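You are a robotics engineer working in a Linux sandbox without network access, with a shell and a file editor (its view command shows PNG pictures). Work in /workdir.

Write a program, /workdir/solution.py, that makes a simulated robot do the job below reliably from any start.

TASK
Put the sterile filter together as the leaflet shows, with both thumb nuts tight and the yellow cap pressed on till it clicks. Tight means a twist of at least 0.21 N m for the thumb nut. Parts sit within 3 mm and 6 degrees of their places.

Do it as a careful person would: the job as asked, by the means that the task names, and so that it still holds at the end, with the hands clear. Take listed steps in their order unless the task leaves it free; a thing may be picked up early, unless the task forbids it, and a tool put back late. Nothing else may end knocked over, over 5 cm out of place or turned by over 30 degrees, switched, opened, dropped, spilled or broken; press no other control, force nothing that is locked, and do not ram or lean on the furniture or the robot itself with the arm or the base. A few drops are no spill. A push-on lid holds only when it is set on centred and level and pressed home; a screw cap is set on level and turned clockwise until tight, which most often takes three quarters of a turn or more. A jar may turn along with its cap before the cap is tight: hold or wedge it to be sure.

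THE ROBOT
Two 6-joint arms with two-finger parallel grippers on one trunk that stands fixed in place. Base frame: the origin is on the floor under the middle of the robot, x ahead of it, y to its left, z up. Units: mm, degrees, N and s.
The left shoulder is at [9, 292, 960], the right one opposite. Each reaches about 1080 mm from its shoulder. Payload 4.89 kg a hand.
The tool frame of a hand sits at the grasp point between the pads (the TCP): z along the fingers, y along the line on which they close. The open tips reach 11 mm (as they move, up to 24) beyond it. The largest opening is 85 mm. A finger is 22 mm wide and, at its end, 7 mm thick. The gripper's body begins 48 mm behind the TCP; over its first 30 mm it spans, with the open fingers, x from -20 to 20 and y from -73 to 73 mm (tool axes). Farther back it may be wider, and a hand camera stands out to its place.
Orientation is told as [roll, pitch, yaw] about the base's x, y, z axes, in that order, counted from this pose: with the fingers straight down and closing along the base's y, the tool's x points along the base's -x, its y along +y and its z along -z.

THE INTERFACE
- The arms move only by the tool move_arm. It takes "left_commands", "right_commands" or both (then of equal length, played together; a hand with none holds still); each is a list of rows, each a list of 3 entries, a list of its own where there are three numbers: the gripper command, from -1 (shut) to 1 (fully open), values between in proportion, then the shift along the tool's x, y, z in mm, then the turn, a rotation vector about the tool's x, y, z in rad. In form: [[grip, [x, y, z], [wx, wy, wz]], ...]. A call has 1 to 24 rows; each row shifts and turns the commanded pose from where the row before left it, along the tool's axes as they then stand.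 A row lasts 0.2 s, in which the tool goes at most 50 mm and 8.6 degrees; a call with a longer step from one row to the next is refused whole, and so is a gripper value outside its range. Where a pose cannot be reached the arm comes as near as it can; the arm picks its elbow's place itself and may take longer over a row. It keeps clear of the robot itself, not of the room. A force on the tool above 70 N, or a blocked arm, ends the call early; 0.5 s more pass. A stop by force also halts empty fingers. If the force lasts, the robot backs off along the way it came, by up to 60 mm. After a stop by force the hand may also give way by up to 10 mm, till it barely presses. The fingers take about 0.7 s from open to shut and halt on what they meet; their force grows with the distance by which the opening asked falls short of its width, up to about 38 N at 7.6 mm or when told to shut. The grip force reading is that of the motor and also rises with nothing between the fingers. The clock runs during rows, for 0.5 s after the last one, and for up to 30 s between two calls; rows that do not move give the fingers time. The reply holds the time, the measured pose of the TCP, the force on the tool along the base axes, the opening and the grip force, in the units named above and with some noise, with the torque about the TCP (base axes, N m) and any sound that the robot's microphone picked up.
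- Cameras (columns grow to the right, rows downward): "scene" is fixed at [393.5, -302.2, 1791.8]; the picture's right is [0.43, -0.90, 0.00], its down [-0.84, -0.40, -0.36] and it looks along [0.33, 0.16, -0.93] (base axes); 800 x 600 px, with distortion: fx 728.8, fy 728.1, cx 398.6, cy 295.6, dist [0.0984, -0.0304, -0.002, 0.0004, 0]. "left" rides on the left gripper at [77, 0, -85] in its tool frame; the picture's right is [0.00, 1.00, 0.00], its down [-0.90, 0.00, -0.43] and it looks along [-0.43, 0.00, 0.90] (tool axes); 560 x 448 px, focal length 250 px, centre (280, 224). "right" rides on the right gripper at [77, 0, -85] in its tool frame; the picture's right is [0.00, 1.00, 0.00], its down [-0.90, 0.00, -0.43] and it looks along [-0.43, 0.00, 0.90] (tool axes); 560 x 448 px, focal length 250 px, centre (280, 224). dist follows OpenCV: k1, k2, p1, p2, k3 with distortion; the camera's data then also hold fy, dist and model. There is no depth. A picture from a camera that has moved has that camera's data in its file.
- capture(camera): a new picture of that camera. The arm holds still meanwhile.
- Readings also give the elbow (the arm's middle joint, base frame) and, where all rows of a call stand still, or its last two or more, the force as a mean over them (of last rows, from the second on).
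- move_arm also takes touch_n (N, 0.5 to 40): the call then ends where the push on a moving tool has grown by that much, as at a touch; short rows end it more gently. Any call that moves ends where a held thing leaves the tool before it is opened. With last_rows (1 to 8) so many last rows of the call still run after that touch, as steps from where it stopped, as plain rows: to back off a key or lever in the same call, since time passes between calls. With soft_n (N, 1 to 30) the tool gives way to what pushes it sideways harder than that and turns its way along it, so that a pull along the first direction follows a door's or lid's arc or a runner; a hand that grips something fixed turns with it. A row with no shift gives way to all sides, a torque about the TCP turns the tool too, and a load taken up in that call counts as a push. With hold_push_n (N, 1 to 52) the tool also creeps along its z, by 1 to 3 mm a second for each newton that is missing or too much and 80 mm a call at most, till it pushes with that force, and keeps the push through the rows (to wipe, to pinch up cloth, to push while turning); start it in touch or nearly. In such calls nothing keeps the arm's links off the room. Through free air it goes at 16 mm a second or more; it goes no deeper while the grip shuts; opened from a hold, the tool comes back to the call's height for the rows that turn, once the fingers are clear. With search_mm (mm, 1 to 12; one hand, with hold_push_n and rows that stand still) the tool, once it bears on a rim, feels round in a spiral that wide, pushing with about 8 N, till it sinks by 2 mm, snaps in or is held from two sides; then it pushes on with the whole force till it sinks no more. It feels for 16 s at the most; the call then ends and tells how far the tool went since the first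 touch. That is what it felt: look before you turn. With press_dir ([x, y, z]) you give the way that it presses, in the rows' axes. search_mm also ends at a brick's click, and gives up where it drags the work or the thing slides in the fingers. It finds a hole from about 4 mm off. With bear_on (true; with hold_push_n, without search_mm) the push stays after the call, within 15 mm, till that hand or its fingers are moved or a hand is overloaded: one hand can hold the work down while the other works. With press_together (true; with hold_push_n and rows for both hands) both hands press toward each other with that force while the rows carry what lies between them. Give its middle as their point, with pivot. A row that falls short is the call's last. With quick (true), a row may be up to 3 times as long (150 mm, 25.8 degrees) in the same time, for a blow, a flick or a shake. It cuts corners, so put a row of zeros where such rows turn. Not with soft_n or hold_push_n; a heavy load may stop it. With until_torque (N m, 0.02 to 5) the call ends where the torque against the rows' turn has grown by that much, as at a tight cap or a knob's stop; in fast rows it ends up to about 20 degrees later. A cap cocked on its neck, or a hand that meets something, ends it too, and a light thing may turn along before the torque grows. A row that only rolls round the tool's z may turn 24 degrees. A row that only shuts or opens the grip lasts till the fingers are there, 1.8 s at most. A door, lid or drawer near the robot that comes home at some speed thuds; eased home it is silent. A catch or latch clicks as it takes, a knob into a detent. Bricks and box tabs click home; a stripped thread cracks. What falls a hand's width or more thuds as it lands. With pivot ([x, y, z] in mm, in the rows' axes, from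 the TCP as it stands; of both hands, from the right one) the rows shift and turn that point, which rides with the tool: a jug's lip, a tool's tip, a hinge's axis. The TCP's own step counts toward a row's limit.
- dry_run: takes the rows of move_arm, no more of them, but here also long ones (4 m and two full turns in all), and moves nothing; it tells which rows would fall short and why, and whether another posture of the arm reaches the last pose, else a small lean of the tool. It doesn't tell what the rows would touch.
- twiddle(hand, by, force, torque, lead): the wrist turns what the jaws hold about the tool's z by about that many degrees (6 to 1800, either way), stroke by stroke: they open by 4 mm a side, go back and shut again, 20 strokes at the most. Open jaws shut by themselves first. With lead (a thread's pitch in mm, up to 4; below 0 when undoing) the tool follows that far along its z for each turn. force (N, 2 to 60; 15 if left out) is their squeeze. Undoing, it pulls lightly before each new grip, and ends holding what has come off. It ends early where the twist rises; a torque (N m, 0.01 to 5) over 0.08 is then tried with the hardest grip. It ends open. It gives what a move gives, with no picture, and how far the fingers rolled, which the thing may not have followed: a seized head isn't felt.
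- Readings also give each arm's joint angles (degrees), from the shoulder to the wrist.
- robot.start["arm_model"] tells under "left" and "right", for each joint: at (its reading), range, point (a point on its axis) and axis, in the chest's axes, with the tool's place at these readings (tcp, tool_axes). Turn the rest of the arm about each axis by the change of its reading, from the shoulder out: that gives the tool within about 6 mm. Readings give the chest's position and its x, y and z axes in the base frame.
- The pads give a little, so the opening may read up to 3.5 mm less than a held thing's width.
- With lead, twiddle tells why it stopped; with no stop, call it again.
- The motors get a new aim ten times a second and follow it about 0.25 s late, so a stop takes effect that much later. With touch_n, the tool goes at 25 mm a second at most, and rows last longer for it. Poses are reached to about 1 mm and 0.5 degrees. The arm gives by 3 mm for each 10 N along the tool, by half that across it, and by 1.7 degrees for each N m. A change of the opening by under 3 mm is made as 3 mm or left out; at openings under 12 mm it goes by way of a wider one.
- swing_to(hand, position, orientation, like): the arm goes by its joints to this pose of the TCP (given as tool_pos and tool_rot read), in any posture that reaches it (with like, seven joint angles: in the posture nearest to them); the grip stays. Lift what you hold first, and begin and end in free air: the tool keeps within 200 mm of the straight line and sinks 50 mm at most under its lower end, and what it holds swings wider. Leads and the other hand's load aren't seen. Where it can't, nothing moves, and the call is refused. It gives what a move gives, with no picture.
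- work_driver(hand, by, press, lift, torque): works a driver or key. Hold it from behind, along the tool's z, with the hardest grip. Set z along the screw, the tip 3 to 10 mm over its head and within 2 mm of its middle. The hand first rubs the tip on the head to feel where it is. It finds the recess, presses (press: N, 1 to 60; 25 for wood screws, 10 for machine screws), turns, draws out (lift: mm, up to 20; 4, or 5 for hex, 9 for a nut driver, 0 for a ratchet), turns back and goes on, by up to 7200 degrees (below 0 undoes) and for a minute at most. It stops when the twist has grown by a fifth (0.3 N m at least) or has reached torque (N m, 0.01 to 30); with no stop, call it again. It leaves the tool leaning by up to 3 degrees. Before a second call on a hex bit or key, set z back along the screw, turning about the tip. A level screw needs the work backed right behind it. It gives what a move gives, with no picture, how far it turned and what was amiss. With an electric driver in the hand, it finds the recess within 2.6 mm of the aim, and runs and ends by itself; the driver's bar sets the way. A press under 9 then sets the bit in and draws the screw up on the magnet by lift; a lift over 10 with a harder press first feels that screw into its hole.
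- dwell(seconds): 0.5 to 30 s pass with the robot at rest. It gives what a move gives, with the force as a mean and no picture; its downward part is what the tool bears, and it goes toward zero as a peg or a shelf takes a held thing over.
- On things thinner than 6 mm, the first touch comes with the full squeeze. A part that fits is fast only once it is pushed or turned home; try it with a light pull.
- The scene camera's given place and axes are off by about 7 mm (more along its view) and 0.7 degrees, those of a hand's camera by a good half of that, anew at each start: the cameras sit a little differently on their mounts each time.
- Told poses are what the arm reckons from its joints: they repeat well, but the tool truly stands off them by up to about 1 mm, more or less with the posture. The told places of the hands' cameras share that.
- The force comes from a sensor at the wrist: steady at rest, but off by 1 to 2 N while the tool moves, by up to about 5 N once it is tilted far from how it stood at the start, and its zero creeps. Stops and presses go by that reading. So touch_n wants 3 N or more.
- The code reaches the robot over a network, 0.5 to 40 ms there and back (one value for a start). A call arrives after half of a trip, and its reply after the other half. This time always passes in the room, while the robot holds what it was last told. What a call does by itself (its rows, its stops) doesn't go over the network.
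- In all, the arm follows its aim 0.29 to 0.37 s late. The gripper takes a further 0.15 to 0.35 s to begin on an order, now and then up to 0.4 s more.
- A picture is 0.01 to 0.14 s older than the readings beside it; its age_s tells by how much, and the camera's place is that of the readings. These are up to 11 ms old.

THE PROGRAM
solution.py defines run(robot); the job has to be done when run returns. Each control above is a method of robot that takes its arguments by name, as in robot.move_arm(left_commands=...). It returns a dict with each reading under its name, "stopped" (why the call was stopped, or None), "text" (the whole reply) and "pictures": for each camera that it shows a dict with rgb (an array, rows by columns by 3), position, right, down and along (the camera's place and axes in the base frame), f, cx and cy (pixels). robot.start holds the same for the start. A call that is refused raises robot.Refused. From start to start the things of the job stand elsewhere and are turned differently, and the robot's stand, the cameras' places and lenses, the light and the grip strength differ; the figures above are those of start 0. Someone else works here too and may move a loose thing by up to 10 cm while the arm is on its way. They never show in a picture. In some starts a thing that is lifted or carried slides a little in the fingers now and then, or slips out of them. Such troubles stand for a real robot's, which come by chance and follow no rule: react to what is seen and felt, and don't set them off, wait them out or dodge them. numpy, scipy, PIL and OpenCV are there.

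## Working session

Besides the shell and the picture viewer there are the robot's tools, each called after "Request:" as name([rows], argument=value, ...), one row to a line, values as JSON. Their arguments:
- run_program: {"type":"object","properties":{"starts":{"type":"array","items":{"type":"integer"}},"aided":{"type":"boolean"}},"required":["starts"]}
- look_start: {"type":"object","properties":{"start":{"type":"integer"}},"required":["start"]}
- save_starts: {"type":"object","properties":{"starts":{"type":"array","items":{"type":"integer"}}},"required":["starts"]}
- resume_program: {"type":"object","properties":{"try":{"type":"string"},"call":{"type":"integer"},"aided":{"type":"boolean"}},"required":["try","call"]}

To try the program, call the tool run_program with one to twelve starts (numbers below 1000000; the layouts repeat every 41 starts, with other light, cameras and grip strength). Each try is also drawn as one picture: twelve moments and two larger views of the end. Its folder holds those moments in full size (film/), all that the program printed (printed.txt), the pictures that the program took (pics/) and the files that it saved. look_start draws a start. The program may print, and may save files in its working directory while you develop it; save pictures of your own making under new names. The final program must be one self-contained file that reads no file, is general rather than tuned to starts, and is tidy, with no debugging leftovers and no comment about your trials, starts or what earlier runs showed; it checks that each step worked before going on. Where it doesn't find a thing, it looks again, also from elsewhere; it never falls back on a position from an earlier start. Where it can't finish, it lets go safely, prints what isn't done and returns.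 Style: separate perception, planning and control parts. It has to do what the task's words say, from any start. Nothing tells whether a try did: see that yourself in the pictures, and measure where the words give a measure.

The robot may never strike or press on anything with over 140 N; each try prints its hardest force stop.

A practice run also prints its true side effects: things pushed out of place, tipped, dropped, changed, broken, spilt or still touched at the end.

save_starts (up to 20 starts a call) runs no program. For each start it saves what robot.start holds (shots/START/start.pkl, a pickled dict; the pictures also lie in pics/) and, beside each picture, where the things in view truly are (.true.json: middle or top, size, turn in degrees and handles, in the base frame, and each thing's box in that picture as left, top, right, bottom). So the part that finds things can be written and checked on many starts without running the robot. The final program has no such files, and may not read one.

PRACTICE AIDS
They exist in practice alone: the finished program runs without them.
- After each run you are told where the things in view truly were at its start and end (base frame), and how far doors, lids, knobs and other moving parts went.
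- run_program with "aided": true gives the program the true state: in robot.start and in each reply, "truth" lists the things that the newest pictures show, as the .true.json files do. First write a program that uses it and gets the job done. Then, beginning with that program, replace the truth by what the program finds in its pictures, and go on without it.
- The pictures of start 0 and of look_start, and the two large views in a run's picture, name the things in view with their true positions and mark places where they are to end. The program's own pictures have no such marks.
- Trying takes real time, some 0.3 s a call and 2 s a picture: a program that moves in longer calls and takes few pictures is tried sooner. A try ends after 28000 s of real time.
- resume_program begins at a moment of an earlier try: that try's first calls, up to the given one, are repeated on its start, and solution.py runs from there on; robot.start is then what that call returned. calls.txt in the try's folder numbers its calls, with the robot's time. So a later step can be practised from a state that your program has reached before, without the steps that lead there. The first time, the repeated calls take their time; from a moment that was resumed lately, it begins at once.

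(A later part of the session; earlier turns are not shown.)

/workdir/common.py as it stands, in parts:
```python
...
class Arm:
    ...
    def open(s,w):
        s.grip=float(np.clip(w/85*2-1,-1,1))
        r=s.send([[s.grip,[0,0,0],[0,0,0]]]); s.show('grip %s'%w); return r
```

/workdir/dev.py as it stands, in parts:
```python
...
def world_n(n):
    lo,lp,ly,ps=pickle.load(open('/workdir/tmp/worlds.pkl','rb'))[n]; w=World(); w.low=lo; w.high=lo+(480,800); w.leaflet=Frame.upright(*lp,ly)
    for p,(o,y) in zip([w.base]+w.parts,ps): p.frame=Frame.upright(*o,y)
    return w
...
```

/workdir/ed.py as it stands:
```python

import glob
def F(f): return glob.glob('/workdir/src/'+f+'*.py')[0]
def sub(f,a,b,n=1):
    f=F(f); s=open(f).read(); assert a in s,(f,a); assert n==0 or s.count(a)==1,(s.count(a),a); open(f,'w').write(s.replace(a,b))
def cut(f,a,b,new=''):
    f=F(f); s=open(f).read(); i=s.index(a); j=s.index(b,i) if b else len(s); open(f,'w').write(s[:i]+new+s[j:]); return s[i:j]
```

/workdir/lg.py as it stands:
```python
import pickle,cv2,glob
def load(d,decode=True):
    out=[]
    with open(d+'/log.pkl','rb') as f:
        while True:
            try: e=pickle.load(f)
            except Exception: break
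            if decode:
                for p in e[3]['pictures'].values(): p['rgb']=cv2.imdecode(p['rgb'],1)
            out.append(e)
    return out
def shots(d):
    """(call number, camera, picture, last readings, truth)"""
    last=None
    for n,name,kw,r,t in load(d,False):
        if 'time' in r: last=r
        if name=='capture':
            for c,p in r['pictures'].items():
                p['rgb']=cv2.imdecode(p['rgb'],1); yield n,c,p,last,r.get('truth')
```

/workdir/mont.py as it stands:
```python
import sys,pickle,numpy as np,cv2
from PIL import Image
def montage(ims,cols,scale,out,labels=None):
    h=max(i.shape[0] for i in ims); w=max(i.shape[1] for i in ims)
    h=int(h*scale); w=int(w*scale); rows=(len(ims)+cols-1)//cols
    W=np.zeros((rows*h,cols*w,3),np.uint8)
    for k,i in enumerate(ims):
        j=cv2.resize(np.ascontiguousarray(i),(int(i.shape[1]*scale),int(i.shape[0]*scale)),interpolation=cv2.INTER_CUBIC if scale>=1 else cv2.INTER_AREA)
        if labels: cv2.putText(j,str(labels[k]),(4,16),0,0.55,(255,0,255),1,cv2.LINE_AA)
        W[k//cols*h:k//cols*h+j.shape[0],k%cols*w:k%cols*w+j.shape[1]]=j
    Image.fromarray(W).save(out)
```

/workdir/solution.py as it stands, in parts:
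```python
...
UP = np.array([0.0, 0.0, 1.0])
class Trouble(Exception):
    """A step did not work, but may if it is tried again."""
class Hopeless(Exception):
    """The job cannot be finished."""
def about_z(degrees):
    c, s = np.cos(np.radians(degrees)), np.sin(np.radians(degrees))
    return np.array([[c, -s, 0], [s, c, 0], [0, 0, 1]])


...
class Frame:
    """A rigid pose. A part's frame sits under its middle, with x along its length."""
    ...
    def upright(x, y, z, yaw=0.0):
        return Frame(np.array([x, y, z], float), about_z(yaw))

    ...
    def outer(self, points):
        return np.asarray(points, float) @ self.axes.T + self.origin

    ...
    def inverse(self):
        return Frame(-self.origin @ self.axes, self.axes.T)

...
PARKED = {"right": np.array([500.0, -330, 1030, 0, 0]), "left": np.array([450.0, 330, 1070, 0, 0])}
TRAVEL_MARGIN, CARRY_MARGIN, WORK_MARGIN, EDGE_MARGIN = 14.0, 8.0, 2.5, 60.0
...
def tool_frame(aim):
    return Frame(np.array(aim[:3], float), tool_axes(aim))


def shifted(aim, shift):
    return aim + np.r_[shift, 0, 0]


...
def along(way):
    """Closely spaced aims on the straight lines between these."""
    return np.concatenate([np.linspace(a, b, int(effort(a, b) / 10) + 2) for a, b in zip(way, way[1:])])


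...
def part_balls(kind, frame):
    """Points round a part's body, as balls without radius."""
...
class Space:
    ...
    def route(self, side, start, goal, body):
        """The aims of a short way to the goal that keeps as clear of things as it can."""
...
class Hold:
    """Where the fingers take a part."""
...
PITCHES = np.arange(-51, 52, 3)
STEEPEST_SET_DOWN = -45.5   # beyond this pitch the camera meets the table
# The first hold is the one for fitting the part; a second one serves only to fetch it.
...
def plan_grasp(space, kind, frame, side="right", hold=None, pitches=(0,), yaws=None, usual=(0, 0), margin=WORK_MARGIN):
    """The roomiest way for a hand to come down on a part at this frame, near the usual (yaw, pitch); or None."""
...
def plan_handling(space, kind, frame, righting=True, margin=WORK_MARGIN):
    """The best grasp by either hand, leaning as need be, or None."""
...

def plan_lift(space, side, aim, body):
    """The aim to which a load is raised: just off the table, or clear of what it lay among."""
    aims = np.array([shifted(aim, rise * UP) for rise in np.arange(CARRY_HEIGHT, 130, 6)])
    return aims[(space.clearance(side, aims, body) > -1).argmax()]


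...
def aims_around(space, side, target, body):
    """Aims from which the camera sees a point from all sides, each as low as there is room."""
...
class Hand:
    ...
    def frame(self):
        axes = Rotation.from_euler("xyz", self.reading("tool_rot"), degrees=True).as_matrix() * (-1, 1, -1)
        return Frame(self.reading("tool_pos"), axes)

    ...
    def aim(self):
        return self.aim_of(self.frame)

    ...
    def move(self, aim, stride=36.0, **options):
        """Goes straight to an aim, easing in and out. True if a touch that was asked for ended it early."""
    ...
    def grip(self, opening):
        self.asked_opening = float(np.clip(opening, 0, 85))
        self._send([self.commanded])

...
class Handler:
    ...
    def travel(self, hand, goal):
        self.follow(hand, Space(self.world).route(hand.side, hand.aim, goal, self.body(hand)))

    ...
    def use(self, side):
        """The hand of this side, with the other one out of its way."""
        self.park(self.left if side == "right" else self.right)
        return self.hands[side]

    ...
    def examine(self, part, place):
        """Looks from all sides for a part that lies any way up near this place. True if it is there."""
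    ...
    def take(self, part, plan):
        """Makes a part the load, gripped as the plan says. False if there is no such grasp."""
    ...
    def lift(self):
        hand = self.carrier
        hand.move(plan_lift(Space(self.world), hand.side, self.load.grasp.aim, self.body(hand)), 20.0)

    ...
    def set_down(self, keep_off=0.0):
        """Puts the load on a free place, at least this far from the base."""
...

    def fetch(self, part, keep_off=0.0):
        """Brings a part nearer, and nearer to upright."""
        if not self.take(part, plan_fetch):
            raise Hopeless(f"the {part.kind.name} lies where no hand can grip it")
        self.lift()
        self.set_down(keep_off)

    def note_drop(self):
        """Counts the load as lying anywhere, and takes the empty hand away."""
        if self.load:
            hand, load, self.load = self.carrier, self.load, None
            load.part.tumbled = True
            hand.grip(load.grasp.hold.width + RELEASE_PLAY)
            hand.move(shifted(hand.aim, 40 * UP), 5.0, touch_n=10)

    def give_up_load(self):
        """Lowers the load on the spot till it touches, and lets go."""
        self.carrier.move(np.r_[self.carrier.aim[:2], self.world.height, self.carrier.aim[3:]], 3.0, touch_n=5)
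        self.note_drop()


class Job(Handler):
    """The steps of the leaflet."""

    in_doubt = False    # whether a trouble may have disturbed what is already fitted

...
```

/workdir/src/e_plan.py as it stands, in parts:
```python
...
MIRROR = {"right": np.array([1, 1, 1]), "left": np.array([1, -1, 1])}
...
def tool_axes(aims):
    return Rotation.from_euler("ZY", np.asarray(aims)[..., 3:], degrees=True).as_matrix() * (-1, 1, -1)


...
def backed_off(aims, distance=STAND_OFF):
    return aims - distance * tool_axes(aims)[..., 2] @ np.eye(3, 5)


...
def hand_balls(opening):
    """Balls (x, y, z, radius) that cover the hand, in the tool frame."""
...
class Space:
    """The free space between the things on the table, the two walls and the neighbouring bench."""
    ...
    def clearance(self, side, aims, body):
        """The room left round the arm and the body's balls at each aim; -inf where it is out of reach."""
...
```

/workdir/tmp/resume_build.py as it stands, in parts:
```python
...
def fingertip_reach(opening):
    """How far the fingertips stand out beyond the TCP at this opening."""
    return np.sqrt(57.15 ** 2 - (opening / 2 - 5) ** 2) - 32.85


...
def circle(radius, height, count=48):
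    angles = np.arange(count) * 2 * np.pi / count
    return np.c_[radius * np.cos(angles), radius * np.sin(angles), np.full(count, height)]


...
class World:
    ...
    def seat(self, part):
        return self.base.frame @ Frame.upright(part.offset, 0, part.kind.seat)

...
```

```bash
cd /workdir; export OMP_NUM_THREADS=1 OPENBLAS_NUM_THREADS=1; cat > tmp/drag.py <<'P'
exec(open('/workdir/dev.py').read())
R=[r for r in pickle.load(open('tmp/mvstat.pkl','rb')) if r[2]>2]+[(8,7,3,np.array([1002,-412,740.]),0,0),(10,0,5,np.array([1085,7,740.]),0,0)]
for n,i,t,o,yaw,_ in R:
    w=world_n(n); w.high=w.high+(0,10)
    for p in w.parts[:i]: p.frame,p.fitted=w.seat(p),True
    p=w.parts[i]; sp=Space(w,p); best=(-99,)
    for side in MIRROR:
        for pt in circle(p.kind.width/2-5,p.kind.height,8):
            T=np.array(list(itertools.product(range(-100,101,5),range(-57,1,3))),float)
            aims=backed_off(np.c_[np.tile(o+pt,(len(T),1)),T],fingertip_reach(0)); aims[:,:3]-=tool_axes(aims)[:,:,0]*11
            room=sp.clearance(side,aims,hand_balls(0))
            if room.max()>best[0]: best=(room.max().round(1),side,aims[room.argmax()].round())
    print(n,p.kind.name,t,o[:2].round(),best)
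P
python3 tmp/drag.py
```

```text
3 thumb nut 4 [1047. -442.] (np.float64(-14.2), 'right', array([1048., -452.,  782.,  -10.,  -21.]))
7 barrel 5 [1090.   57.] (np.float64(10.1), 'left', array([1062.,   75.,  819.,  -10.,  -51.]))
8 membrane ring 4 [1034.   87.] (np.float64(19.7), 'left', array([1009.,  103.,  779.,    0.,  -45.]))
9 thumb nut 3 [1089. -549.] (np.float64(11.0), 'right', array([1068., -554.,  778.,  -10.,  -57.]))
10 support disc 5 [1090.   35.] (-99,)
10 support disc 5 [1059.    0.] (np.float64(5.5), 'left', array([1036.,   19.,  778.,  -30.,  -51.]))
10 support disc 5 [1085.  120.] (np.float64(12.8), 'left', array([1057.,  119.,  778.,    5.,  -48.]))
10 support disc 5 [1093.  124.] (np.float64(-3.0), 'left', array([1062.,  124.,  777.,    0.,  -54.]))
12 thumb nut 3 [1034. -474.] (np.float64(12.3), 'right', array([1013., -476.,  778.,  -20.,  -57.]))
14 thumb nut 4 [1074. -462.] (np.float64(-6.8), 'right', array([1066., -472.,  781.,    5.,  -42.]))
15 barrel 4 [1029.   65.] (np.float64(51.8), 'right', array([992.,  62., 817.,  10., -57.]))
15 barrel 3 [1023.   27.] (np.float64(60.2), 'right', array([993.,  43., 817.,   0., -57.]))
16 thumb nut 3 [ 982. -456.] (np.float64(5.1), 'right', array([ 959., -457.,  779.,    5.,  -54.]))
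24 thumb nut 4 [1036. -408.] (np.float64(2.8), 'right', array([1015., -415.,  778.,    0.,  -57.]))
24 thumb nut 3 [1015. -413.] (np.float64(14.5), 'right', array([ 994., -419.,  778.,   -5.,  -57.]))
26 barrel 4 [1053.  104.] (np.float64(27.8), 'left', array([1018.,   99.,  818.,   20.,  -54.]))
26 barrel 4 [1067.   99.] (np.float64(15.7), 'left', array([1030.,   96.,  817.,   15.,  -57.]))
8 cap 3 [1002. -412.] (np.float64(11.5), 'right', array([ 984., -414.,  780.,   -5.,  -57.]))
10 support disc 5 [1085.    7.] (-99,)
```

```bash
cd /workdir; export OMP_NUM_THREADS=1 OPENBLAS_NUM_THREADS=1; python3 - <<'P'
from ed import *
sub('e_plan','def plan_lift(','''def plan_rake(space, kind, frame):
    """How shut fingertips are laid on a part far back on the table, and the shift by which they draw it nearer."""
    rim = part_balls(kind, frame)
    top = np.r_[rim[:, :2].mean(axis=0), rim[:, 2].max()]
    spots = top + np.r_[[(0, 0, 0)], circle(kind.width / 2 - 6, 0, 8)[2:7]]
    grasp = next(filter(None, (plan_grasp(space, kind, Frame(point), side, Hold(0, 0), RAKE_PITCHES, margin=-1)
                               for point, side in itertools.product(spots, MIRROR))), None)
    if grasp is None or rim[:, 2].min() > space.floor + 3 or top[0] < space.low[0] + 3 * RAKE_LENGTH:
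        raise Hopeless(f"the {kind.name} lies where no hand can get at it")
    body = np.r_[hand_balls(0), part_balls(kind, tool_frame(grasp.aim).inverse() @ frame)]
    shifts = [about_z(bearing) @ (-RAKE_LENGTH, 0, 0) for bearing in (0, -20, 20, -40, 40)]
    room = [space.clearance(grasp.side, along([grasp.aim, shifted(grasp.aim, shift)])[2:], body).min()
            for shift in shifts]
    return grasp, shifts[np.minimum(room, CARRY_MARGIN).argmax()]


def plan_lift(''')
sub('e_plan','''STEEPEST_SET_DOWN = ''','''RAKE_PITCHES, RAKE_LENGTH = np.arange(-57, -20, 3), 70.0
STEEPEST_SET_DOWN = ''')
cut('g_job','    def fetch(self','    def note_drop','''    def fetch(self, part, keep_off=0.0):
        """Brings a part nearer, and nearer to upright."""
        if self.take(part, plan_fetch):
            self.lift()
            self.set_down(keep_off)
        else:
            self.rake(part)

    def rake(self, part):
        """Draws a part that cannot be gripped nearer under the shut fingertips."""
        kind, before = part.kind, part.frame
        grasp, shift = plan_rake(Space(self.world, part), kind, before)
        hand = self.use(grasp.side)
        hand.grip(0)
        self.travel(hand, grasp.before)
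        part.frame, part.tumbled = None, True
        if not hand.move(grasp.aim, 5.0, touch_n=4):
            hand.move(shifted(grasp.aim, -kind.height / 2 * UP), 1.2, touch_n=4)
        hand.move(shifted(hand.aim, shift), 4.0, hold_push_n=5, press_dir=(-UP @ hand.frame.axes).tolist())
        hand.move(shifted(grasp.before, shift), 5.0, touch_n=10)
        part.frame = Frame(shift) @ before
        if not self.examine(part, part.frame.outer(kind.height / 2 * UP)):
            raise Trouble(f"the {kind.name} has not come along")

''')
P
cat > tmp/drag2.py <<'P'
exec(open('/workdir/dev.py').read())
R=[r for r in pickle.load(open('tmp/mvstat.pkl','rb')) if r[2]>2]+[(8,7,3,np.array([1002,-412,740.]),0,0),(10,0,5,np.array([1085,7,740.]),0,0)]
for n,i,t,o,yaw,_ in R:
    w=world_n(n); w.high=w.high+(0,10)
    for p in w.parts[:i]: p.frame,p.fitted=w.seat(p),True
    p=w.parts[i]; sp=Space(w,p); p.frame=Frame.upright(*o[:2],w.height)
    try:
        g,s=plan_rake(sp,p.kind,p.frame); way=Space(w).route(g.side,PARKED[g.side],g.before,hand_balls(0)); g2=plan_handling(sp,p.kind,Frame(s)@p.frame)
        print(n,p.kind.name,t,g.side,g.aim.round(),g.before.round()[:3],s.round(),len(way),'next',g2 and g2.aim[3:],len(aims_around(Space(w),g.side,o+s+[0,0,8],hand_balls(85))))
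    except Exception as e: print(n,p.kind.name,t,repr(e))
P
python3 tmp/drag2.py; cat > sab3.py <<'P'

_pf = plan_fetch; _done = set()
def plan_fetch(space, kind, frame):
    if frame.origin[0] > space.low[0] + 215 and kind not in _done:
        _done.add(kind); return None
    return _pf(space, kind, frame)
P
cat src/*.py sab3.py recorder.py > solution.py; python3 -m py_compile solution.py
```

```text
3 thumb nut 4 Hopeless('the thumb nut lies where no hand can get at it')
7 barrel 5 left [1060.   75.  821.  -10.  -51.] [1032.   80.  879.] [-70.   0.   0.] 2 next None 1
8 membrane ring 4 left [1023.   89.  782.  -10.  -39.] [1023.   89.  840.] [-70.   0.   0.] 2 next [-25. -15.] 2
9 thumb nut 3 right [1080. -548.  784.   -5.  -33.] [1080. -548.  842.] [-66.  24.   0.] 1 next [  5. -15.] 2
10 support disc 5 Hopeless('the support disc lies where no hand can get at it')
10 support disc 5 left [1035.   18.  781.  -25.  -48.] [1035.   18.  839.] [-70.   0.   0.] 2 next [-50. -36.] 1
10 support disc 5 left [1059.  131.  780.    5.  -51.] [1015.  127.  816.] [-54. -45.   0.] 2 next [ -5. -33.] 1
10 support disc 5 left [1066.  135.  779.    5.  -54.] [1020.  131.  813.] [-70.   0.   0.] 2 next [ 15. -30.] 1
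12 thumb nut 3 right [1024. -470.  784.  -20.  -36.] [1024. -470.  842.] [-66.  24.   0.] 2 next [-25. -18.] 3
14 thumb nut 4 Hopeless('the thumb nut lies where no hand can get at it')
15 barrel 4 left [1015.   61.  820.   15.  -54.] [1015.   61.  878.] [-66. -24.   0.] 2 next [ 15. -27.] 2
15 barrel 3 right [1009.   26.  821.    5.  -51.] [1009.   26.  879.] [-70.   0.   0.] 1 next [  5. -24.] 2
16 thumb nut 3 right [ 971. -458.  784.   10.  -39.] [ 971. -458.  842.] [-70.   0.   0.] 1 next [80.  0.] 5
24 thumb nut 4 right [1015. -403.  781.    5.  -54.] [1015. -403.  839.] [-70.   0.   0.] 2 next [85.  0.] 3
24 thumb nut 3 right [1007. -414.  784.    5.  -27.] [1007. -414.  842.] [-66.  24.   0.] 2 next [60.  0.] 5
26 barrel 4 left [1038.  100.  820.   15.  -57.] [1038.  100.  878.] [-70.   0.   0.] 2 next [ 30. -27.] 2
26 barrel 4 left [1038.  112.  822.   15.  -48.] [1038.  112.  880.] [-66. -24.   0.] 2 next [ 10. -30.] 2
8 cap 3 right [ 993. -413.  786.    5.  -30.] [ 993. -413.  844.] [-66.  24.   0.] 2 next [20.  0.] 5
10 support disc 5 Hopeless('the support disc lies where no hand can get at it')
```

```bash
cd /workdir; ls; cat final.sh build.sh; wc -l src/*; diff -r src bak/src_2035
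```

```text
__pycache__
bak
build.sh
cal0.py
cal1.py
common.py
dev.py
dims.py
dl.sh
drops.py
e1.py
e2.py
e3.py
e4.py
e5.py
e6.py
ed.py
final.sh
inhand.py
lg.py
mkresume.py
mont.py
ortho.py
pics
pp.sh
recorder.py
runs
sab1.py
sab2.py
sab3.py
sh.py
shots
solution.py
src
start0
summ.py
tl.py
tmp
tr.py
#!/bin/sh
cd /workdir; cat src/*.py | grep -v '^ *dbg(' > solution.py; python3 -m py_compile solution.py && wc -l solution.py; grep -n dbg solution.py; awk 'length>120{print FILENAME": "FNR": "$0}' solution.py
python3 - <<'P'
import ast,re,builtins
s=open('solution.py').read(); t=ast.parse(s)
names={n.id for n in ast.walk(t) if isinstance(n,ast.Name)}|{n.name for n in ast.walk(t) if isinstance(n,(ast.FunctionDef,ast.ClassDef))}|{n.attr for n in ast.walk(t) if isinstance(n,ast.Attribute) and isinstance(n.ctx,ast.Store)}|{a.asname or a.name for n in ast.walk(t) if isinstance(n,(ast.Import,ast.ImportFrom)) for a in n.names}
print('once:',[n for n in names if len(re.findall(r'\b%s\b'%n,s))<2])
g={}; exec(s,g)
for f in ast.walk(t):
    if isinstance(f,ast.FunctionDef):
        st={n.id for n in ast.walk(f) if isinstance(n,ast.Name) and isinstance(n.ctx,ast.Store)}|{a.arg for a in ast.walk(f) if isinstance(a,ast.arg)}|{n.name for n in ast.walk(f) if isinstance(n,(ast.FunctionDef,ast.ExceptHandler)) and n is not f}
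        ld={n.id for n in ast.walk(f) if isinstance(n,ast.Name) and isinstance(n.ctx,ast.Load)}
        if st-ld-{'_','self'}: print('unused',f.name,st-ld-{'_','self'})
        u=ld-st-set(g)-set(dir(builtins))
        if u and f.col_offset<=4 and f.name!='residuals': print('undefined',f.name,u)
P
#!/bin/sh
cd /workdir; cat src/*.py recorder.py > solution.py; python3 -m py_compile solution.py && wc -l solution.py
   142 src/a_head.py
   153 src/b_view.py
   233 src/c_find.py
   135 src/c_pose.py
   195 src/d_world.py
   543 src/e_plan.py
   127 src/f_control.py
   510 src/g_job.py
  2038 total
diff -r src/e_plan.py bak/src_2035/e_plan.py
204d203
< RAKE_PITCHES, RAKE_LENGTH = np.arange(-57, -20, 3), 70.0
390,405d388
< 
< 
< def plan_rake(space, kind, frame):
<     """How shut fingertips are laid on a part far back on the table, and the shift by which they draw it nearer."""
<     rim = part_balls(kind, frame)
<     top = np.r_[rim[:, :2].mean(axis=0), rim[:, 2].max()]
<     spots = top + np.r_[[(0, 0, 0)], circle(kind.width / 2 - 6, 0, 8)[2:7]]
<     grasp = next(filter(None, (plan_grasp(space, kind, Frame(point), side, Hold(0, 0), RAKE_PITCHES, margin=-1)
<                                for point, side in itertools.product(spots, MIRROR))), None)
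<     if grasp is None or rim[:, 2].min() > space.floor + 3 or top[0] < space.low[0] + 3 * RAKE_LENGTH:
<         raise Hopeless(f"the {kind.name} lies where no hand can get at it")
<     body = np.r_[hand_balls(0), part_balls(kind, tool_frame(grasp.aim).inverse() @ frame)]
<     shifts = [about_z(bearing) @ (-RAKE_LENGTH, 0, 0) for bearing in (0, -20, 20, -40, 40)]
<     room = [space.clearance(grasp.side, along([grasp.aim, shifted(grasp.aim, shift)])[2:], body).min()
<             for shift in shifts]
<     return grasp, shifts[np.minimum(room, CARRY_MARGIN).argmax()]
diff -r src/g_job.py bak/src_2035/g_job.py
246,266c246,249
<         if self.take(part, plan_fetch):
<             self.lift()
<             self.set_down(keep_off)
<         else:
<             self.rake(part)
< 
<     def rake(self, part):
<         """Draws a part that cannot be gripped nearer under the shut fingertips."""
<         kind, before = part.kind, part.frame
<         grasp, shift = plan_rake(Space(self.world, part), kind, before)
<         hand = self.use(grasp.side)
<         hand.grip(0)
<         self.travel(hand, grasp.before)
<         part.frame, part.tumbled = None, True
<         if not hand.move(grasp.aim, 5.0, touch_n=4):
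<             hand.move(shifted(grasp.aim, -kind.height / 2 * UP), 1.2, touch_n=4)
<         hand.move(shifted(hand.aim, shift), 4.0, hold_push_n=5, press_dir=(-UP @ hand.frame.axes).tolist())
<         hand.move(shifted(grasp.before, shift), 5.0, touch_n=10)
<         part.frame = Frame(shift) @ before
<         if not self.examine(part, part.frame.outer(kind.height / 2 * UP)):
<             raise Trouble(f"the {kind.name} has not come along")
---
>         if not self.take(part, plan_fetch):
>             raise Hopeless(f"the {part.kind.name} lies where no hand can grip it")
>         self.lift()
>         self.set_down(keep_off)
```

```bash
cd /workdir; cp bak/final_2035.py solution.py; cat sab3.py; cat src/g_job.py
```

```text
_pf = plan_fetch; _done = set()
def plan_fetch(space, kind, frame):
    if frame.origin[0] > space.low[0] + 215 and kind not in _done:
        _done.add(kind); return None
    return _pf(space, kind, frame)


# ======================================================================================
# The job
# ======================================================================================

NUT_TORQUE, LEAST_NUT_TORQUE = 0.32, 0.26
MOST_TRIES = 12


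@dataclass
class Load:
    """A part in a hand."""
    part: Part
    grasp: Grasp
    frame: Frame        # in the tool frame


class Handler:
    """Moves the hands about the table, and finds, takes and puts down parts."""

    def __init__(self, robot):
        self.hands = {side: Hand(robot, side) for side in MIRROR}
        self.right, self.left = self.hands["right"], self.hands["left"]
        self.world = World()
        self.load = None

    # ---- getting about ----

    @property
    def carrier(self):
        return self.hands[self.load.grasp.side]

    def body(self, hand):
        balls = hand_balls(hand.opening)
        if self.load and hand is self.carrier:
            balls = np.r_[balls, part_balls(self.load.part.kind, self.load.frame)]
        return balls

    def follow(self, hand, way):
        for aim in way:
            if effort(hand.aim, aim) > 2:
                hand.move(aim, 26.0 if self.load else 38.0)

    def travel(self, hand, goal):
        self.follow(hand, Space(self.world).route(hand.side, hand.aim, goal, self.body(hand)))

    def park(self, hand):
        if effort(hand.aim, PARKED[hand.side]) > 10:
            self.travel(hand, PARKED[hand.side])

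    def use(self, side):
        """The hand of this side, with the other one out of its way."""
        self.park(self.left if side == "right" else self.right)
        return self.hands[side]

    def look_from(self, hand, aims, margin=25):
        """A view from each of these aims, or from as near to it as there is room."""
        for aim in aims:
            aim = Space(self.world).within_reach(hand.side, aim, self.body(hand), margin)
            if aim is not None:
                self.travel(self.use(hand.side), aim)
                yield hand.look()

    # ---- finding things ----

    def survey(self):
        """Maps the table, calibrates the cameras and finds the parts."""
        world, views = self.world, {}
        for hand, first in ((self.left, (600, 100, 1080, 0, -15)), (self.right, (600, -310, 1080, 0, -15))):
            hand.move(np.array([min(hand.aim[0], first[0]), *first[1:3], 0, 0], float))
            hand.move(np.array(first, float))
            views[hand] = [hand.look()]
        world.map_table(views[self.left] + views[self.right])
        self.travel(self.left, lookouts(world, "left")[0])
        views[self.left].append(self.left.look())
        views[self.right] += self.look_from(self.right, lookouts(world, "right")[:2], 40)
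        world.base.frame = world.sight(world.base, views[self.right][1:]) or self.search_base()
        close_views = self.calibrate_right()
        world.map_table(views[self.right] + close_views)
        for part in world.parts:
            part.frame = world.sight(part, views[self.right] + close_views[::4])
        world.calibrate_on_parts(views[self.left])
        world.map_table(views[self.right] + close_views + views[self.left])
        for part in world.parts:
            part.frame = part.frame or world.sight(part, views[self.left]) or self.search(part)
        dbg("table", world.low, world.high, world.height, self.right.camera.error, self.left.camera.error)
        dbg([(p.kind.name, p.frame.origin[:2].round(1).tolist()) for p in world.placed()])

    def calibrate_right(self):
        """Finds the right camera's mounting error and the table's height from views of the base's drain."""
        world, hand = self.world, self.right
        for _ in range(3):
            views = list(self.look_from(hand, calibration_aims(world.base.frame), 28))
            if world.calibrate_on_base(views):
                aims = close_up_aims(Space(world), world.base.frame, self.body(hand), hand.aim)
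                views += self.look_from(hand, aims, TRAVEL_MARGIN)
                if world.calibrate_on_base(views):
                    return views
            world.base.frame = self.search_base()
        raise Trouble("the camera could not be calibrated")

    def search(self, part):
        """The frame of a part that stands upright anywhere on the table, or None."""
        views = (view for hand in self.hands.values() for view in self.look_from(hand, lookouts(self.world, hand.side)))
        return next(filter(None, (self.world.sight(part, [view]) for view in views)), None)

    def search_base(self):
        frame = self.search(self.world.base)
        if frame is None:
            raise Trouble("the base is not to be found")
        return frame

    def examine(self, part, place):
        """Looks from all sides for a part that lies any way up near this place. True if it is there."""
        world, space = self.world, Space(self.world)
        top = place + max(part.kind.length / 2 - 30, 0) * UP
        aims = {hand: aims_around(space, hand.side, top, hand_balls(85)) for hand in self.hands.values()}
        hand = self.right if len(aims[self.right]) >= min(3, len(aims[self.left])) else self.left
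        hand.grip(85)
        views, part.frame = list(self.look_from(hand, aims[hand], TRAVEL_MARGIN)), None
        frame = find_pose(views, part.kind, place, world.solids()) if len(views) > 1 else None
        if frame is not None and world.has_room_for(part, frame):
            world.note_pose(part, frame)
        return part.frame is not None

    def find(self, part):
        """Finds a part whose place is unknown, however it lies."""
        world, views = self.world, []
        if not part.tumbled:
            part.frame = self.search(part)
            part.tumbled = part.frame is None
            if not part.tumbled:
                return
        self.locate_filter()
        for hand in self.hands.values():
            views += self.look_from(hand, lookouts(world, hand.side))
            for view in views:
                world.track(view)
            if any(self.examine(part, place) for place in world.seek(part, views)):
                return
        raise Hopeless(f"the {part.kind.name} is not to be found")

    def locate_filter(self, part=None):
        """Measures where the filter stands now, in two views that also show this part of it. Returns the views."""
        world, hand = self.world, self.use("right")
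        for _ in range(4):
            aims = plan_overlooks(world, (part or world.base).frame.origin, self.body(hand), hand.aim)
            views = list(self.look_from(hand, aims, TRAVEL_MARGIN))
            if world.follow_filter(views):
                return views
            world.move_filter(world.sight(world.base, views, world.base.frame) or self.search_base())
        raise Trouble("the base could not be measured")

    # ---- handling parts ----

    def approach(self, part, plan):
        """Brings a hand before a part, planning anew while it is seen elsewhere. Returns the grasp, or None."""
        world, hard_to_see = self.world, part.tumbled
        for _ in range(MOST_TRIES):
            grasp = plan(Space(world, part), part.kind, part.frame)
            if grasp is None:
                return None
            hand, expected = self.use(grasp.side), part.frame
            hand.grip(grasp.opening)
            world.vain_grips.append(np.r_[expected.origin, grasp.aim[3:]])      # until it has worked
            self.travel(hand, grasp.before)
            if hard_to_see:
                return grasp
            view = hand.look()
            seen = world.sight(part, [view], expected)
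            dbg("take", part.kind.name, grasp.side, grasp.aim, grasp.opening, expected.origin[:2], seen and seen.origin[:2])
            world.track(view, part)
            part.frame = seen or (self.search_base() if part is world.base else self.search(part))
            if part.frame is None:
                raise Trouble(f"the {part.kind.name} is gone")
            if displacement(part.kind, expected, part.frame) < 4:
                if seen:
                    return adapted(grasp, part.kind, expected, seen)
                hard_to_see = True
            world.vain_grips.pop()
        raise Trouble(f"the {part.kind.name} does not stay in one place")

    def close_in(self, grasp):
        """Goes in and grips, and returns the tool's frame. At a touch or a wrong width it backs out instead."""
        hand = self.hands[grasp.side]
        if hand.move(grasp.aim, 5.0, touch_n=7):
            hand.move(shifted(hand.aim, 2 * UP), 2.0)
        else:
            hand.settle(grasp.aim, tolerance=0.6)
        if np.linalg.norm((hand.aim - grasp.aim)[:3]) < 4:
            tool, least = hand.frame, grasp.hold.width - grasp.hold.give
            with suppress(Dropped):
                hand.grip(least - 9)
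                dbg("gripped", grasp.side, grasp.aim, grasp.tip_by, hand.opening, hand.reading("grasp_force"))
                if least - 4 < hand.opening < grasp.hold.width + 1.5:
                    self.world.vain_grips.clear()
                    return tool
            hand.grip(grasp.opening)
        hand.move(grasp.before)
        return None

    def take(self, part, plan):
        """Makes a part the load, gripped as the plan says. False if there is no such grasp."""
        grasp = self.approach(part, plan)
        if grasp is None:
            return False
        frame, part.frame = part.frame, None
        tool = self.close_in(grasp)
        if tool is None:
            part.tumbled = True
            raise Trouble(f"the {part.kind.name} could not be gripped")
        held = tool.inverse() @ frame
        held.origin[1] -= held.outer(grasp.hold.height * UP)[1]     # the fingers centre it
        self.load = Load(part, grasp, held)
        return True

    def lift(self):
        hand = self.carrier
        hand.move(plan_lift(Space(self.world), hand.side, self.load.grasp.aim, self.body(hand)), 20.0)

    def let_go(self, opening, away):
        """Opens the fingers where the load stands and backs off to an aim."""
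        hand, part = self.carrier, self.load.part
        frame, self.load = hand.frame @ self.load.frame, None
        if not part.fitted:
            part.frame = frame if part.tumbled else Frame.upright(*frame.origin[:2], self.world.height, frame.yaw)
        hand.grip(opening)
        hand.move(away, 20.0)

    def set_down(self, keep_off=0.0):
        """Puts the load on a free place, at least this far from the base."""
        hand, load, space = self.carrier, self.load, Space(self.world)
        there = plan_set_down(self.world, load.part, load.grasp, load.frame, keep_off)
        sag = self.world.height - lowest_point(load.part.kind, tool_frame(there.aim) @ load.frame)
        trip = hand.side, hand.aim, shifted(there.aim, (CARRY_HEIGHT + sag) * UP), self.body(hand)
        self.follow(hand, space.low_route(*trip) or space.route(*trip))
        hand.move(shifted(there.aim, -6 * UP), 1.5, touch_n=4)
        self.let_go(there.opening, there.before)
        if load.part.tumbled:
            self.examine(load.part, load.part.frame.outer(load.part.kind.height / 2 * UP))
        self.world.vain_places = self.world.vain_places + [there.aim] if load.part.tumbled else []

    def fetch(self, part, keep_off=0.0):
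        """Brings a part nearer, and nearer to upright."""
        if self.take(part, plan_fetch):
            self.lift()
            self.set_down(keep_off)
        else:
            self.rake(part)

    def rake(self, part):
        """Draws a part that cannot be gripped nearer under the shut fingertips."""
        kind, before = part.kind, part.frame
        grasp, shift = plan_rake(Space(self.world, part), kind, before)
        hand = self.use(grasp.side)
        hand.grip(0)
        self.travel(hand, grasp.before)
        part.frame, part.tumbled = None, True
        if not hand.move(grasp.aim, 5.0, touch_n=4):
            hand.move(shifted(grasp.aim, -kind.height / 2 * UP), 1.2, touch_n=4)
        hand.move(shifted(hand.aim, shift), 4.0, hold_push_n=5, press_dir=(-UP @ hand.frame.axes).tolist())
        hand.move(shifted(grasp.before, shift), 5.0, touch_n=10)
        part.frame = Frame(shift) @ before
        if not self.examine(part, part.frame.outer(kind.height / 2 * UP)):
            raise Trouble(f"the {kind.name} has not come along")

    def note_drop(self):
        """Counts the load as lying anywhere, and takes the empty hand away."""
        if self.load:
            hand, load, self.load = self.carrier, self.load, None
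            load.part.tumbled = True
            hand.grip(load.grasp.hold.width + RELEASE_PLAY)
            hand.move(shifted(hand.aim, 40 * UP), 5.0, touch_n=10)

    def give_up_load(self):
        """Lowers the load on the spot till it touches, and lets go."""
        self.carrier.move(np.r_[self.carrier.aim[:2], self.world.height, self.carrier.aim[3:]], 3.0, touch_n=5)
        self.note_drop()


class Job(Handler):
    """The steps of the leaflet."""

    in_doubt = False    # whether a trouble may have disturbed what is already fitted

    def draw_base_near(self, *clear_of):
        """Slides the base toward the robot till the right hand can stand over both studs, and away from points."""
        world, hand = self.world, self.right
        for _ in range(MOST_TRIES):
            if stands_well(world.base.frame, 1.5 if world.parts[0].fitted else 6, clear_of):
                return
            for part in world.parts:
                if part.frame is None:
                    self.find(part)
            shift, blockers = plan_base_shift(world, clear_of)
            if blockers:
                self.fetch(blockers[0], keep_off=np.linalg.norm(shift) + 35)
                continue
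            grasp = self.approach(world.base, partial(plan_grasp, pitches=PITCHES))
            if grasp is None:
                break
            if self.close_in(grasp):
                with suppress(Trouble):
                    hand.move(shifted(grasp.aim, shift), 4.0, touch_n=25)
                gone = (hand.aim - grasp.aim)[:3] * (1, 1, 0)
                world.move_filter(Frame(gone) @ world.base.frame)
                hand.grip(grasp.opening)
                hand.move(shifted(grasp.before, gone), 20.0)
            self.locate_filter()
        raise Hopeless("the base cannot be shifted")

    def retrieve(self, part):
        """Takes one step toward having a part where the right hand can take it upright."""
        if is_hemmed_in(self.world, part):
            part.tumbled = True
            self.draw_base_near(part.frame.origin)
            part.frame = None
        else:
            self.fetch(part)

    def bring_over_seat(self):
        """Lifts the load and carries it to just above its seat, watching how it sits in the fingers."""
        world, hand, load = self.world, self.right, self.load
        kind = load.part.kind
        gripped, well_seen = measure_held(hand.look(), kind, load.frame)
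        self.lift()
        seating, way = plan_carry(world, load.part, load.frame, hand.aim)
        dbg("way", np.array([hand.aim] + way + seating.entry[1::2]).round().astype(int).tolist())
        for stretch, way_back, most_slide in ((way, seating.entry[:1], 2), (seating.entry, seating.entry[::-1], HOVER)):
            self.follow(hand, stretch)
            view = hand.look()
            load.frame, borne_out = measure_held(view, kind, gripped)
            if well_seen and not borne_out:
                self.follow(hand, [shifted(aim, 25 * UP) for aim in way_back[1:]])
                self.give_up_load()
                raise Trouble(f"the {kind.name} is not seen as it was gripped")
            make_up = view.tool.axes @ (gripped.origin - load.frame.origin)
            if displacement(kind, gripped, load.frame) > most_slide:
                self.follow(hand, shifted(way_back, make_up))
                raise Trouble(f"the {kind.name} has slid in the fingers")
        if world.filter_has_moved(view, (view.tool @ load.frame).outer(load.part.shape()[0])):
            self.follow(hand, way_back)
            raise Trouble("the filter has been moved")
        if np.linalg.norm(make_up) > 1.5:
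            seating.aim = shifted(seating.aim, make_up)
        hand.settle(np.r_[seating.aim[:2], seating.entry[-1][2:]], load.frame.origin)
        return seating

    def place(self):
        """Sets the load on its seat."""
        hand, part = self.right, self.load.part
        seating = self.bring_over_seat()
        hand.move(shifted(seating.aim, -4 * UP), 1.2, touch_n=5)
        dbg("seat", part.kind.name, hand.aim - seating.aim, hand.reading("force"))
        lowest = hand.aim[2]
        for _ in range(2):
            if lowest - seating.aim[2] > 1.5:
                hand.feel_round(8)
                lowest = min(lowest, hand.aim[2])
                dbg("felt", hand.aim - seating.aim, hand.reply["stopped"])
                hand.move(np.r_[seating.aim[:2], hand.aim[2] + 0.5, seating.aim[3:]], 0.8, touch_n=5)
                dbg("centred", hand.aim - seating.aim, hand.reply["stopped"], hand.reading("force"))
        if lowest - seating.aim[2] > 2.8:
            self.follow(hand, seating.entry[::-1])
            raise Trouble(f"the {part.kind.name} does not go onto its seat")
        part.frame, part.fitted = self.world.seat(part) @ Frame(SEAT_TRAVEL.get(part.kind, 0) * UP), True
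        self.let_go(self.load.grasp.hold.width + RELEASE_PLAY, seating.away)

    def inspect(self, part):
        """Checks from two sides that a part is on its seat. Returns how far it has yet to go down."""
        world, views = self.world, self.locate_filter(part)
        frame, borne_out = fit_pose(views, part.kind, [part.frame] * 8, world.solids(part), 3.0, faces=(1,))
        world.note_pose(part, frame)
        if not (borne_out and part.fitted):
            part.frame, part.fitted, part.tumbled = None, False, True
            raise Trouble(f"the {part.kind.name} is not seen on its seat")
        return part.frame.origin[2] - world.seat(part).origin[2]

    def tighten(self, nut):
        """Screws down a nut that sits on its stud."""
        world, hand = self.world, self.use("right")
        aim = plan_fastening(world, nut, HOLDS[NUT][0].height - PAD_DEPTH + 1, NUT.width)
        home = aim[2] - (nut.frame.origin - world.seat(nut).origin)[2]
        hand.grip(NUT.width + 16)
        self.travel(hand, over_studs(world, aim))
        tight = False
        if not hand.move(aim, 5.0, touch_n=7):
            for degrees, torque in [(900, NUT_TORQUE)] * 3 + [(150, LEAST_NUT_TORQUE)]:
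                hand.settle(np.r_[aim[:2], max(hand.aim[2], home), aim[3:]], tolerance=0.4)
                tight = hand.twiddle(degrees, torque)
                dbg("twiddle", hand.reply["stopped"], hand.reply.get("fingers rolled"), hand.aim - aim)
                if tight:
                    break
        hand.move(over_studs(world, np.r_[hand.aim[:4], 0]), 20.0)
        if self.inspect(nut) > 3:
            self.loosen(nut)
            raise Trouble("the thumb nut has not gone down its thread")
        if not tight:
            raise Trouble("the thumb nut is not tight")

    def loosen(self, nut):
        """Backs a nut off its thread, so that it can be started again."""
        world, hand = self.world, self.right
        aim = plan_fastening(world, nut, HOLDS[NUT][0].height - PAD_DEPTH + 1, NUT.width)
        engaged = world.height + THREAD_START - nut.frame.origin[2]
        self.travel(hand, over_studs(world, aim))
        if not hand.move(aim, 5.0, touch_n=7):
            hand.twiddle(-360 * (engaged / THREAD_PITCH + 1), 2 * NUT_TORQUE)
            hand.grip(NUT.width + 16)
        hand.move(over_studs(world, np.r_[hand.aim[:4], 0]), 20.0)
        self.inspect(nut)

    def press(self, cap):
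        """Presses the cap home with the shut fingertips."""
        world, hand = self.world, self.use("right")
        aim = plan_fastening(world, cap, CAP.height, 0)
        hand.grip(0)
        self.travel(hand, over_studs(world, aim))
        for force in (26, 38):
            hand.settle(shifted(aim, 6 * UP), tolerance=0.5)
            hand.move(shifted(aim, -18 * UP), 0.8, touch_n=force)
            dbg("press", hand.aim - aim, hand.reading("force"), hand.sounds)
            if "snap" in hand.sounds:
                break
        hand.move(over_studs(world, aim), 20.0)
        hand.grip(85)
        self.inspect(cap)
        if "snap" not in hand.sounds:
            raise Trouble("the cap has not clicked")

    def fit(self, part):
        """Does the leaflet's step for a part, from wherever the part is."""
        for _ in range(MOST_TRIES):
            self.draw_base_near()
            if part.frame is None:
                self.find(part)
            if part.fitted:
                break
            if part.tumbled:
                self.retrieve(part)
            elif self.in_doubt:
                self.review_step_before(part)
            elif self.take(part, plan_grasp):
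                self.right.sounds = ""
                self.place()
                self.inspect(part)
            else:
                self.retrieve(part)
        if not part.fitted:
            raise Trouble(f"the {part.kind.name} could not be stood within reach")
        if part.kind is NUT:
            self.tighten(part)
        elif part.kind is CAP:
            self.press(part)

    def review_step_before(self, part):
        """Makes sure that a trouble with this part has not unseated the one before it."""
        for earlier in self.world.parts[:self.world.parts.index(part)][-1:]:
            if earlier.fitted:
                self.inspect(earlier)
            else:
                self.fit(earlier)
        self.in_doubt = False

    def persist(self, step):
        """Does a step, and after a trouble frees the hand, looks where the filter is and tries again."""
        dropped = False
        for attempt in range(MOST_TRIES):
            try:
                if dropped:
                    self.note_drop()
                elif self.load:
                    self.set_down()
                if attempt and self.right.camera.calibrated:
                    self.locate_filter()
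                return step()
            except Trouble as trouble:
                print("Trying again:", trouble)
                dropped, self.in_doubt = isinstance(trouble, Dropped), True
        raise Hopeless("a step has failed again and again")

    def withdraw(self):
        """Puts down what is held and takes both hands out of the way."""
        with suppress(Trouble):
            if self.load:
                self.set_down()
        with suppress(Trouble):
            if self.load:
                self.give_up_load()
        for hand in self.hands.values():
            with suppress(Trouble):
                self.park(hand)


def run(robot):
    job = Job(robot)
    to_do = list(job.world.parts)
    first_nut = to_do[ORDER.index(NUT)]
    to_do.insert(ORDER.index(CAP), first_nut)   # it is tried once more when the second one is tight
    try:
        job.persist(job.survey)
        while to_do:
            job.persist(partial(job.fit, to_do[0]))
            del to_do[0]
        print("The filter is assembled.")
    except Hopeless as reason:
        print(f"Stopped because {reason}. Not done:", ", ".join(part.kind.name for part in dict.fromkeys(to_do)))
    if job.world.low is not None:
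        job.withdraw()
```

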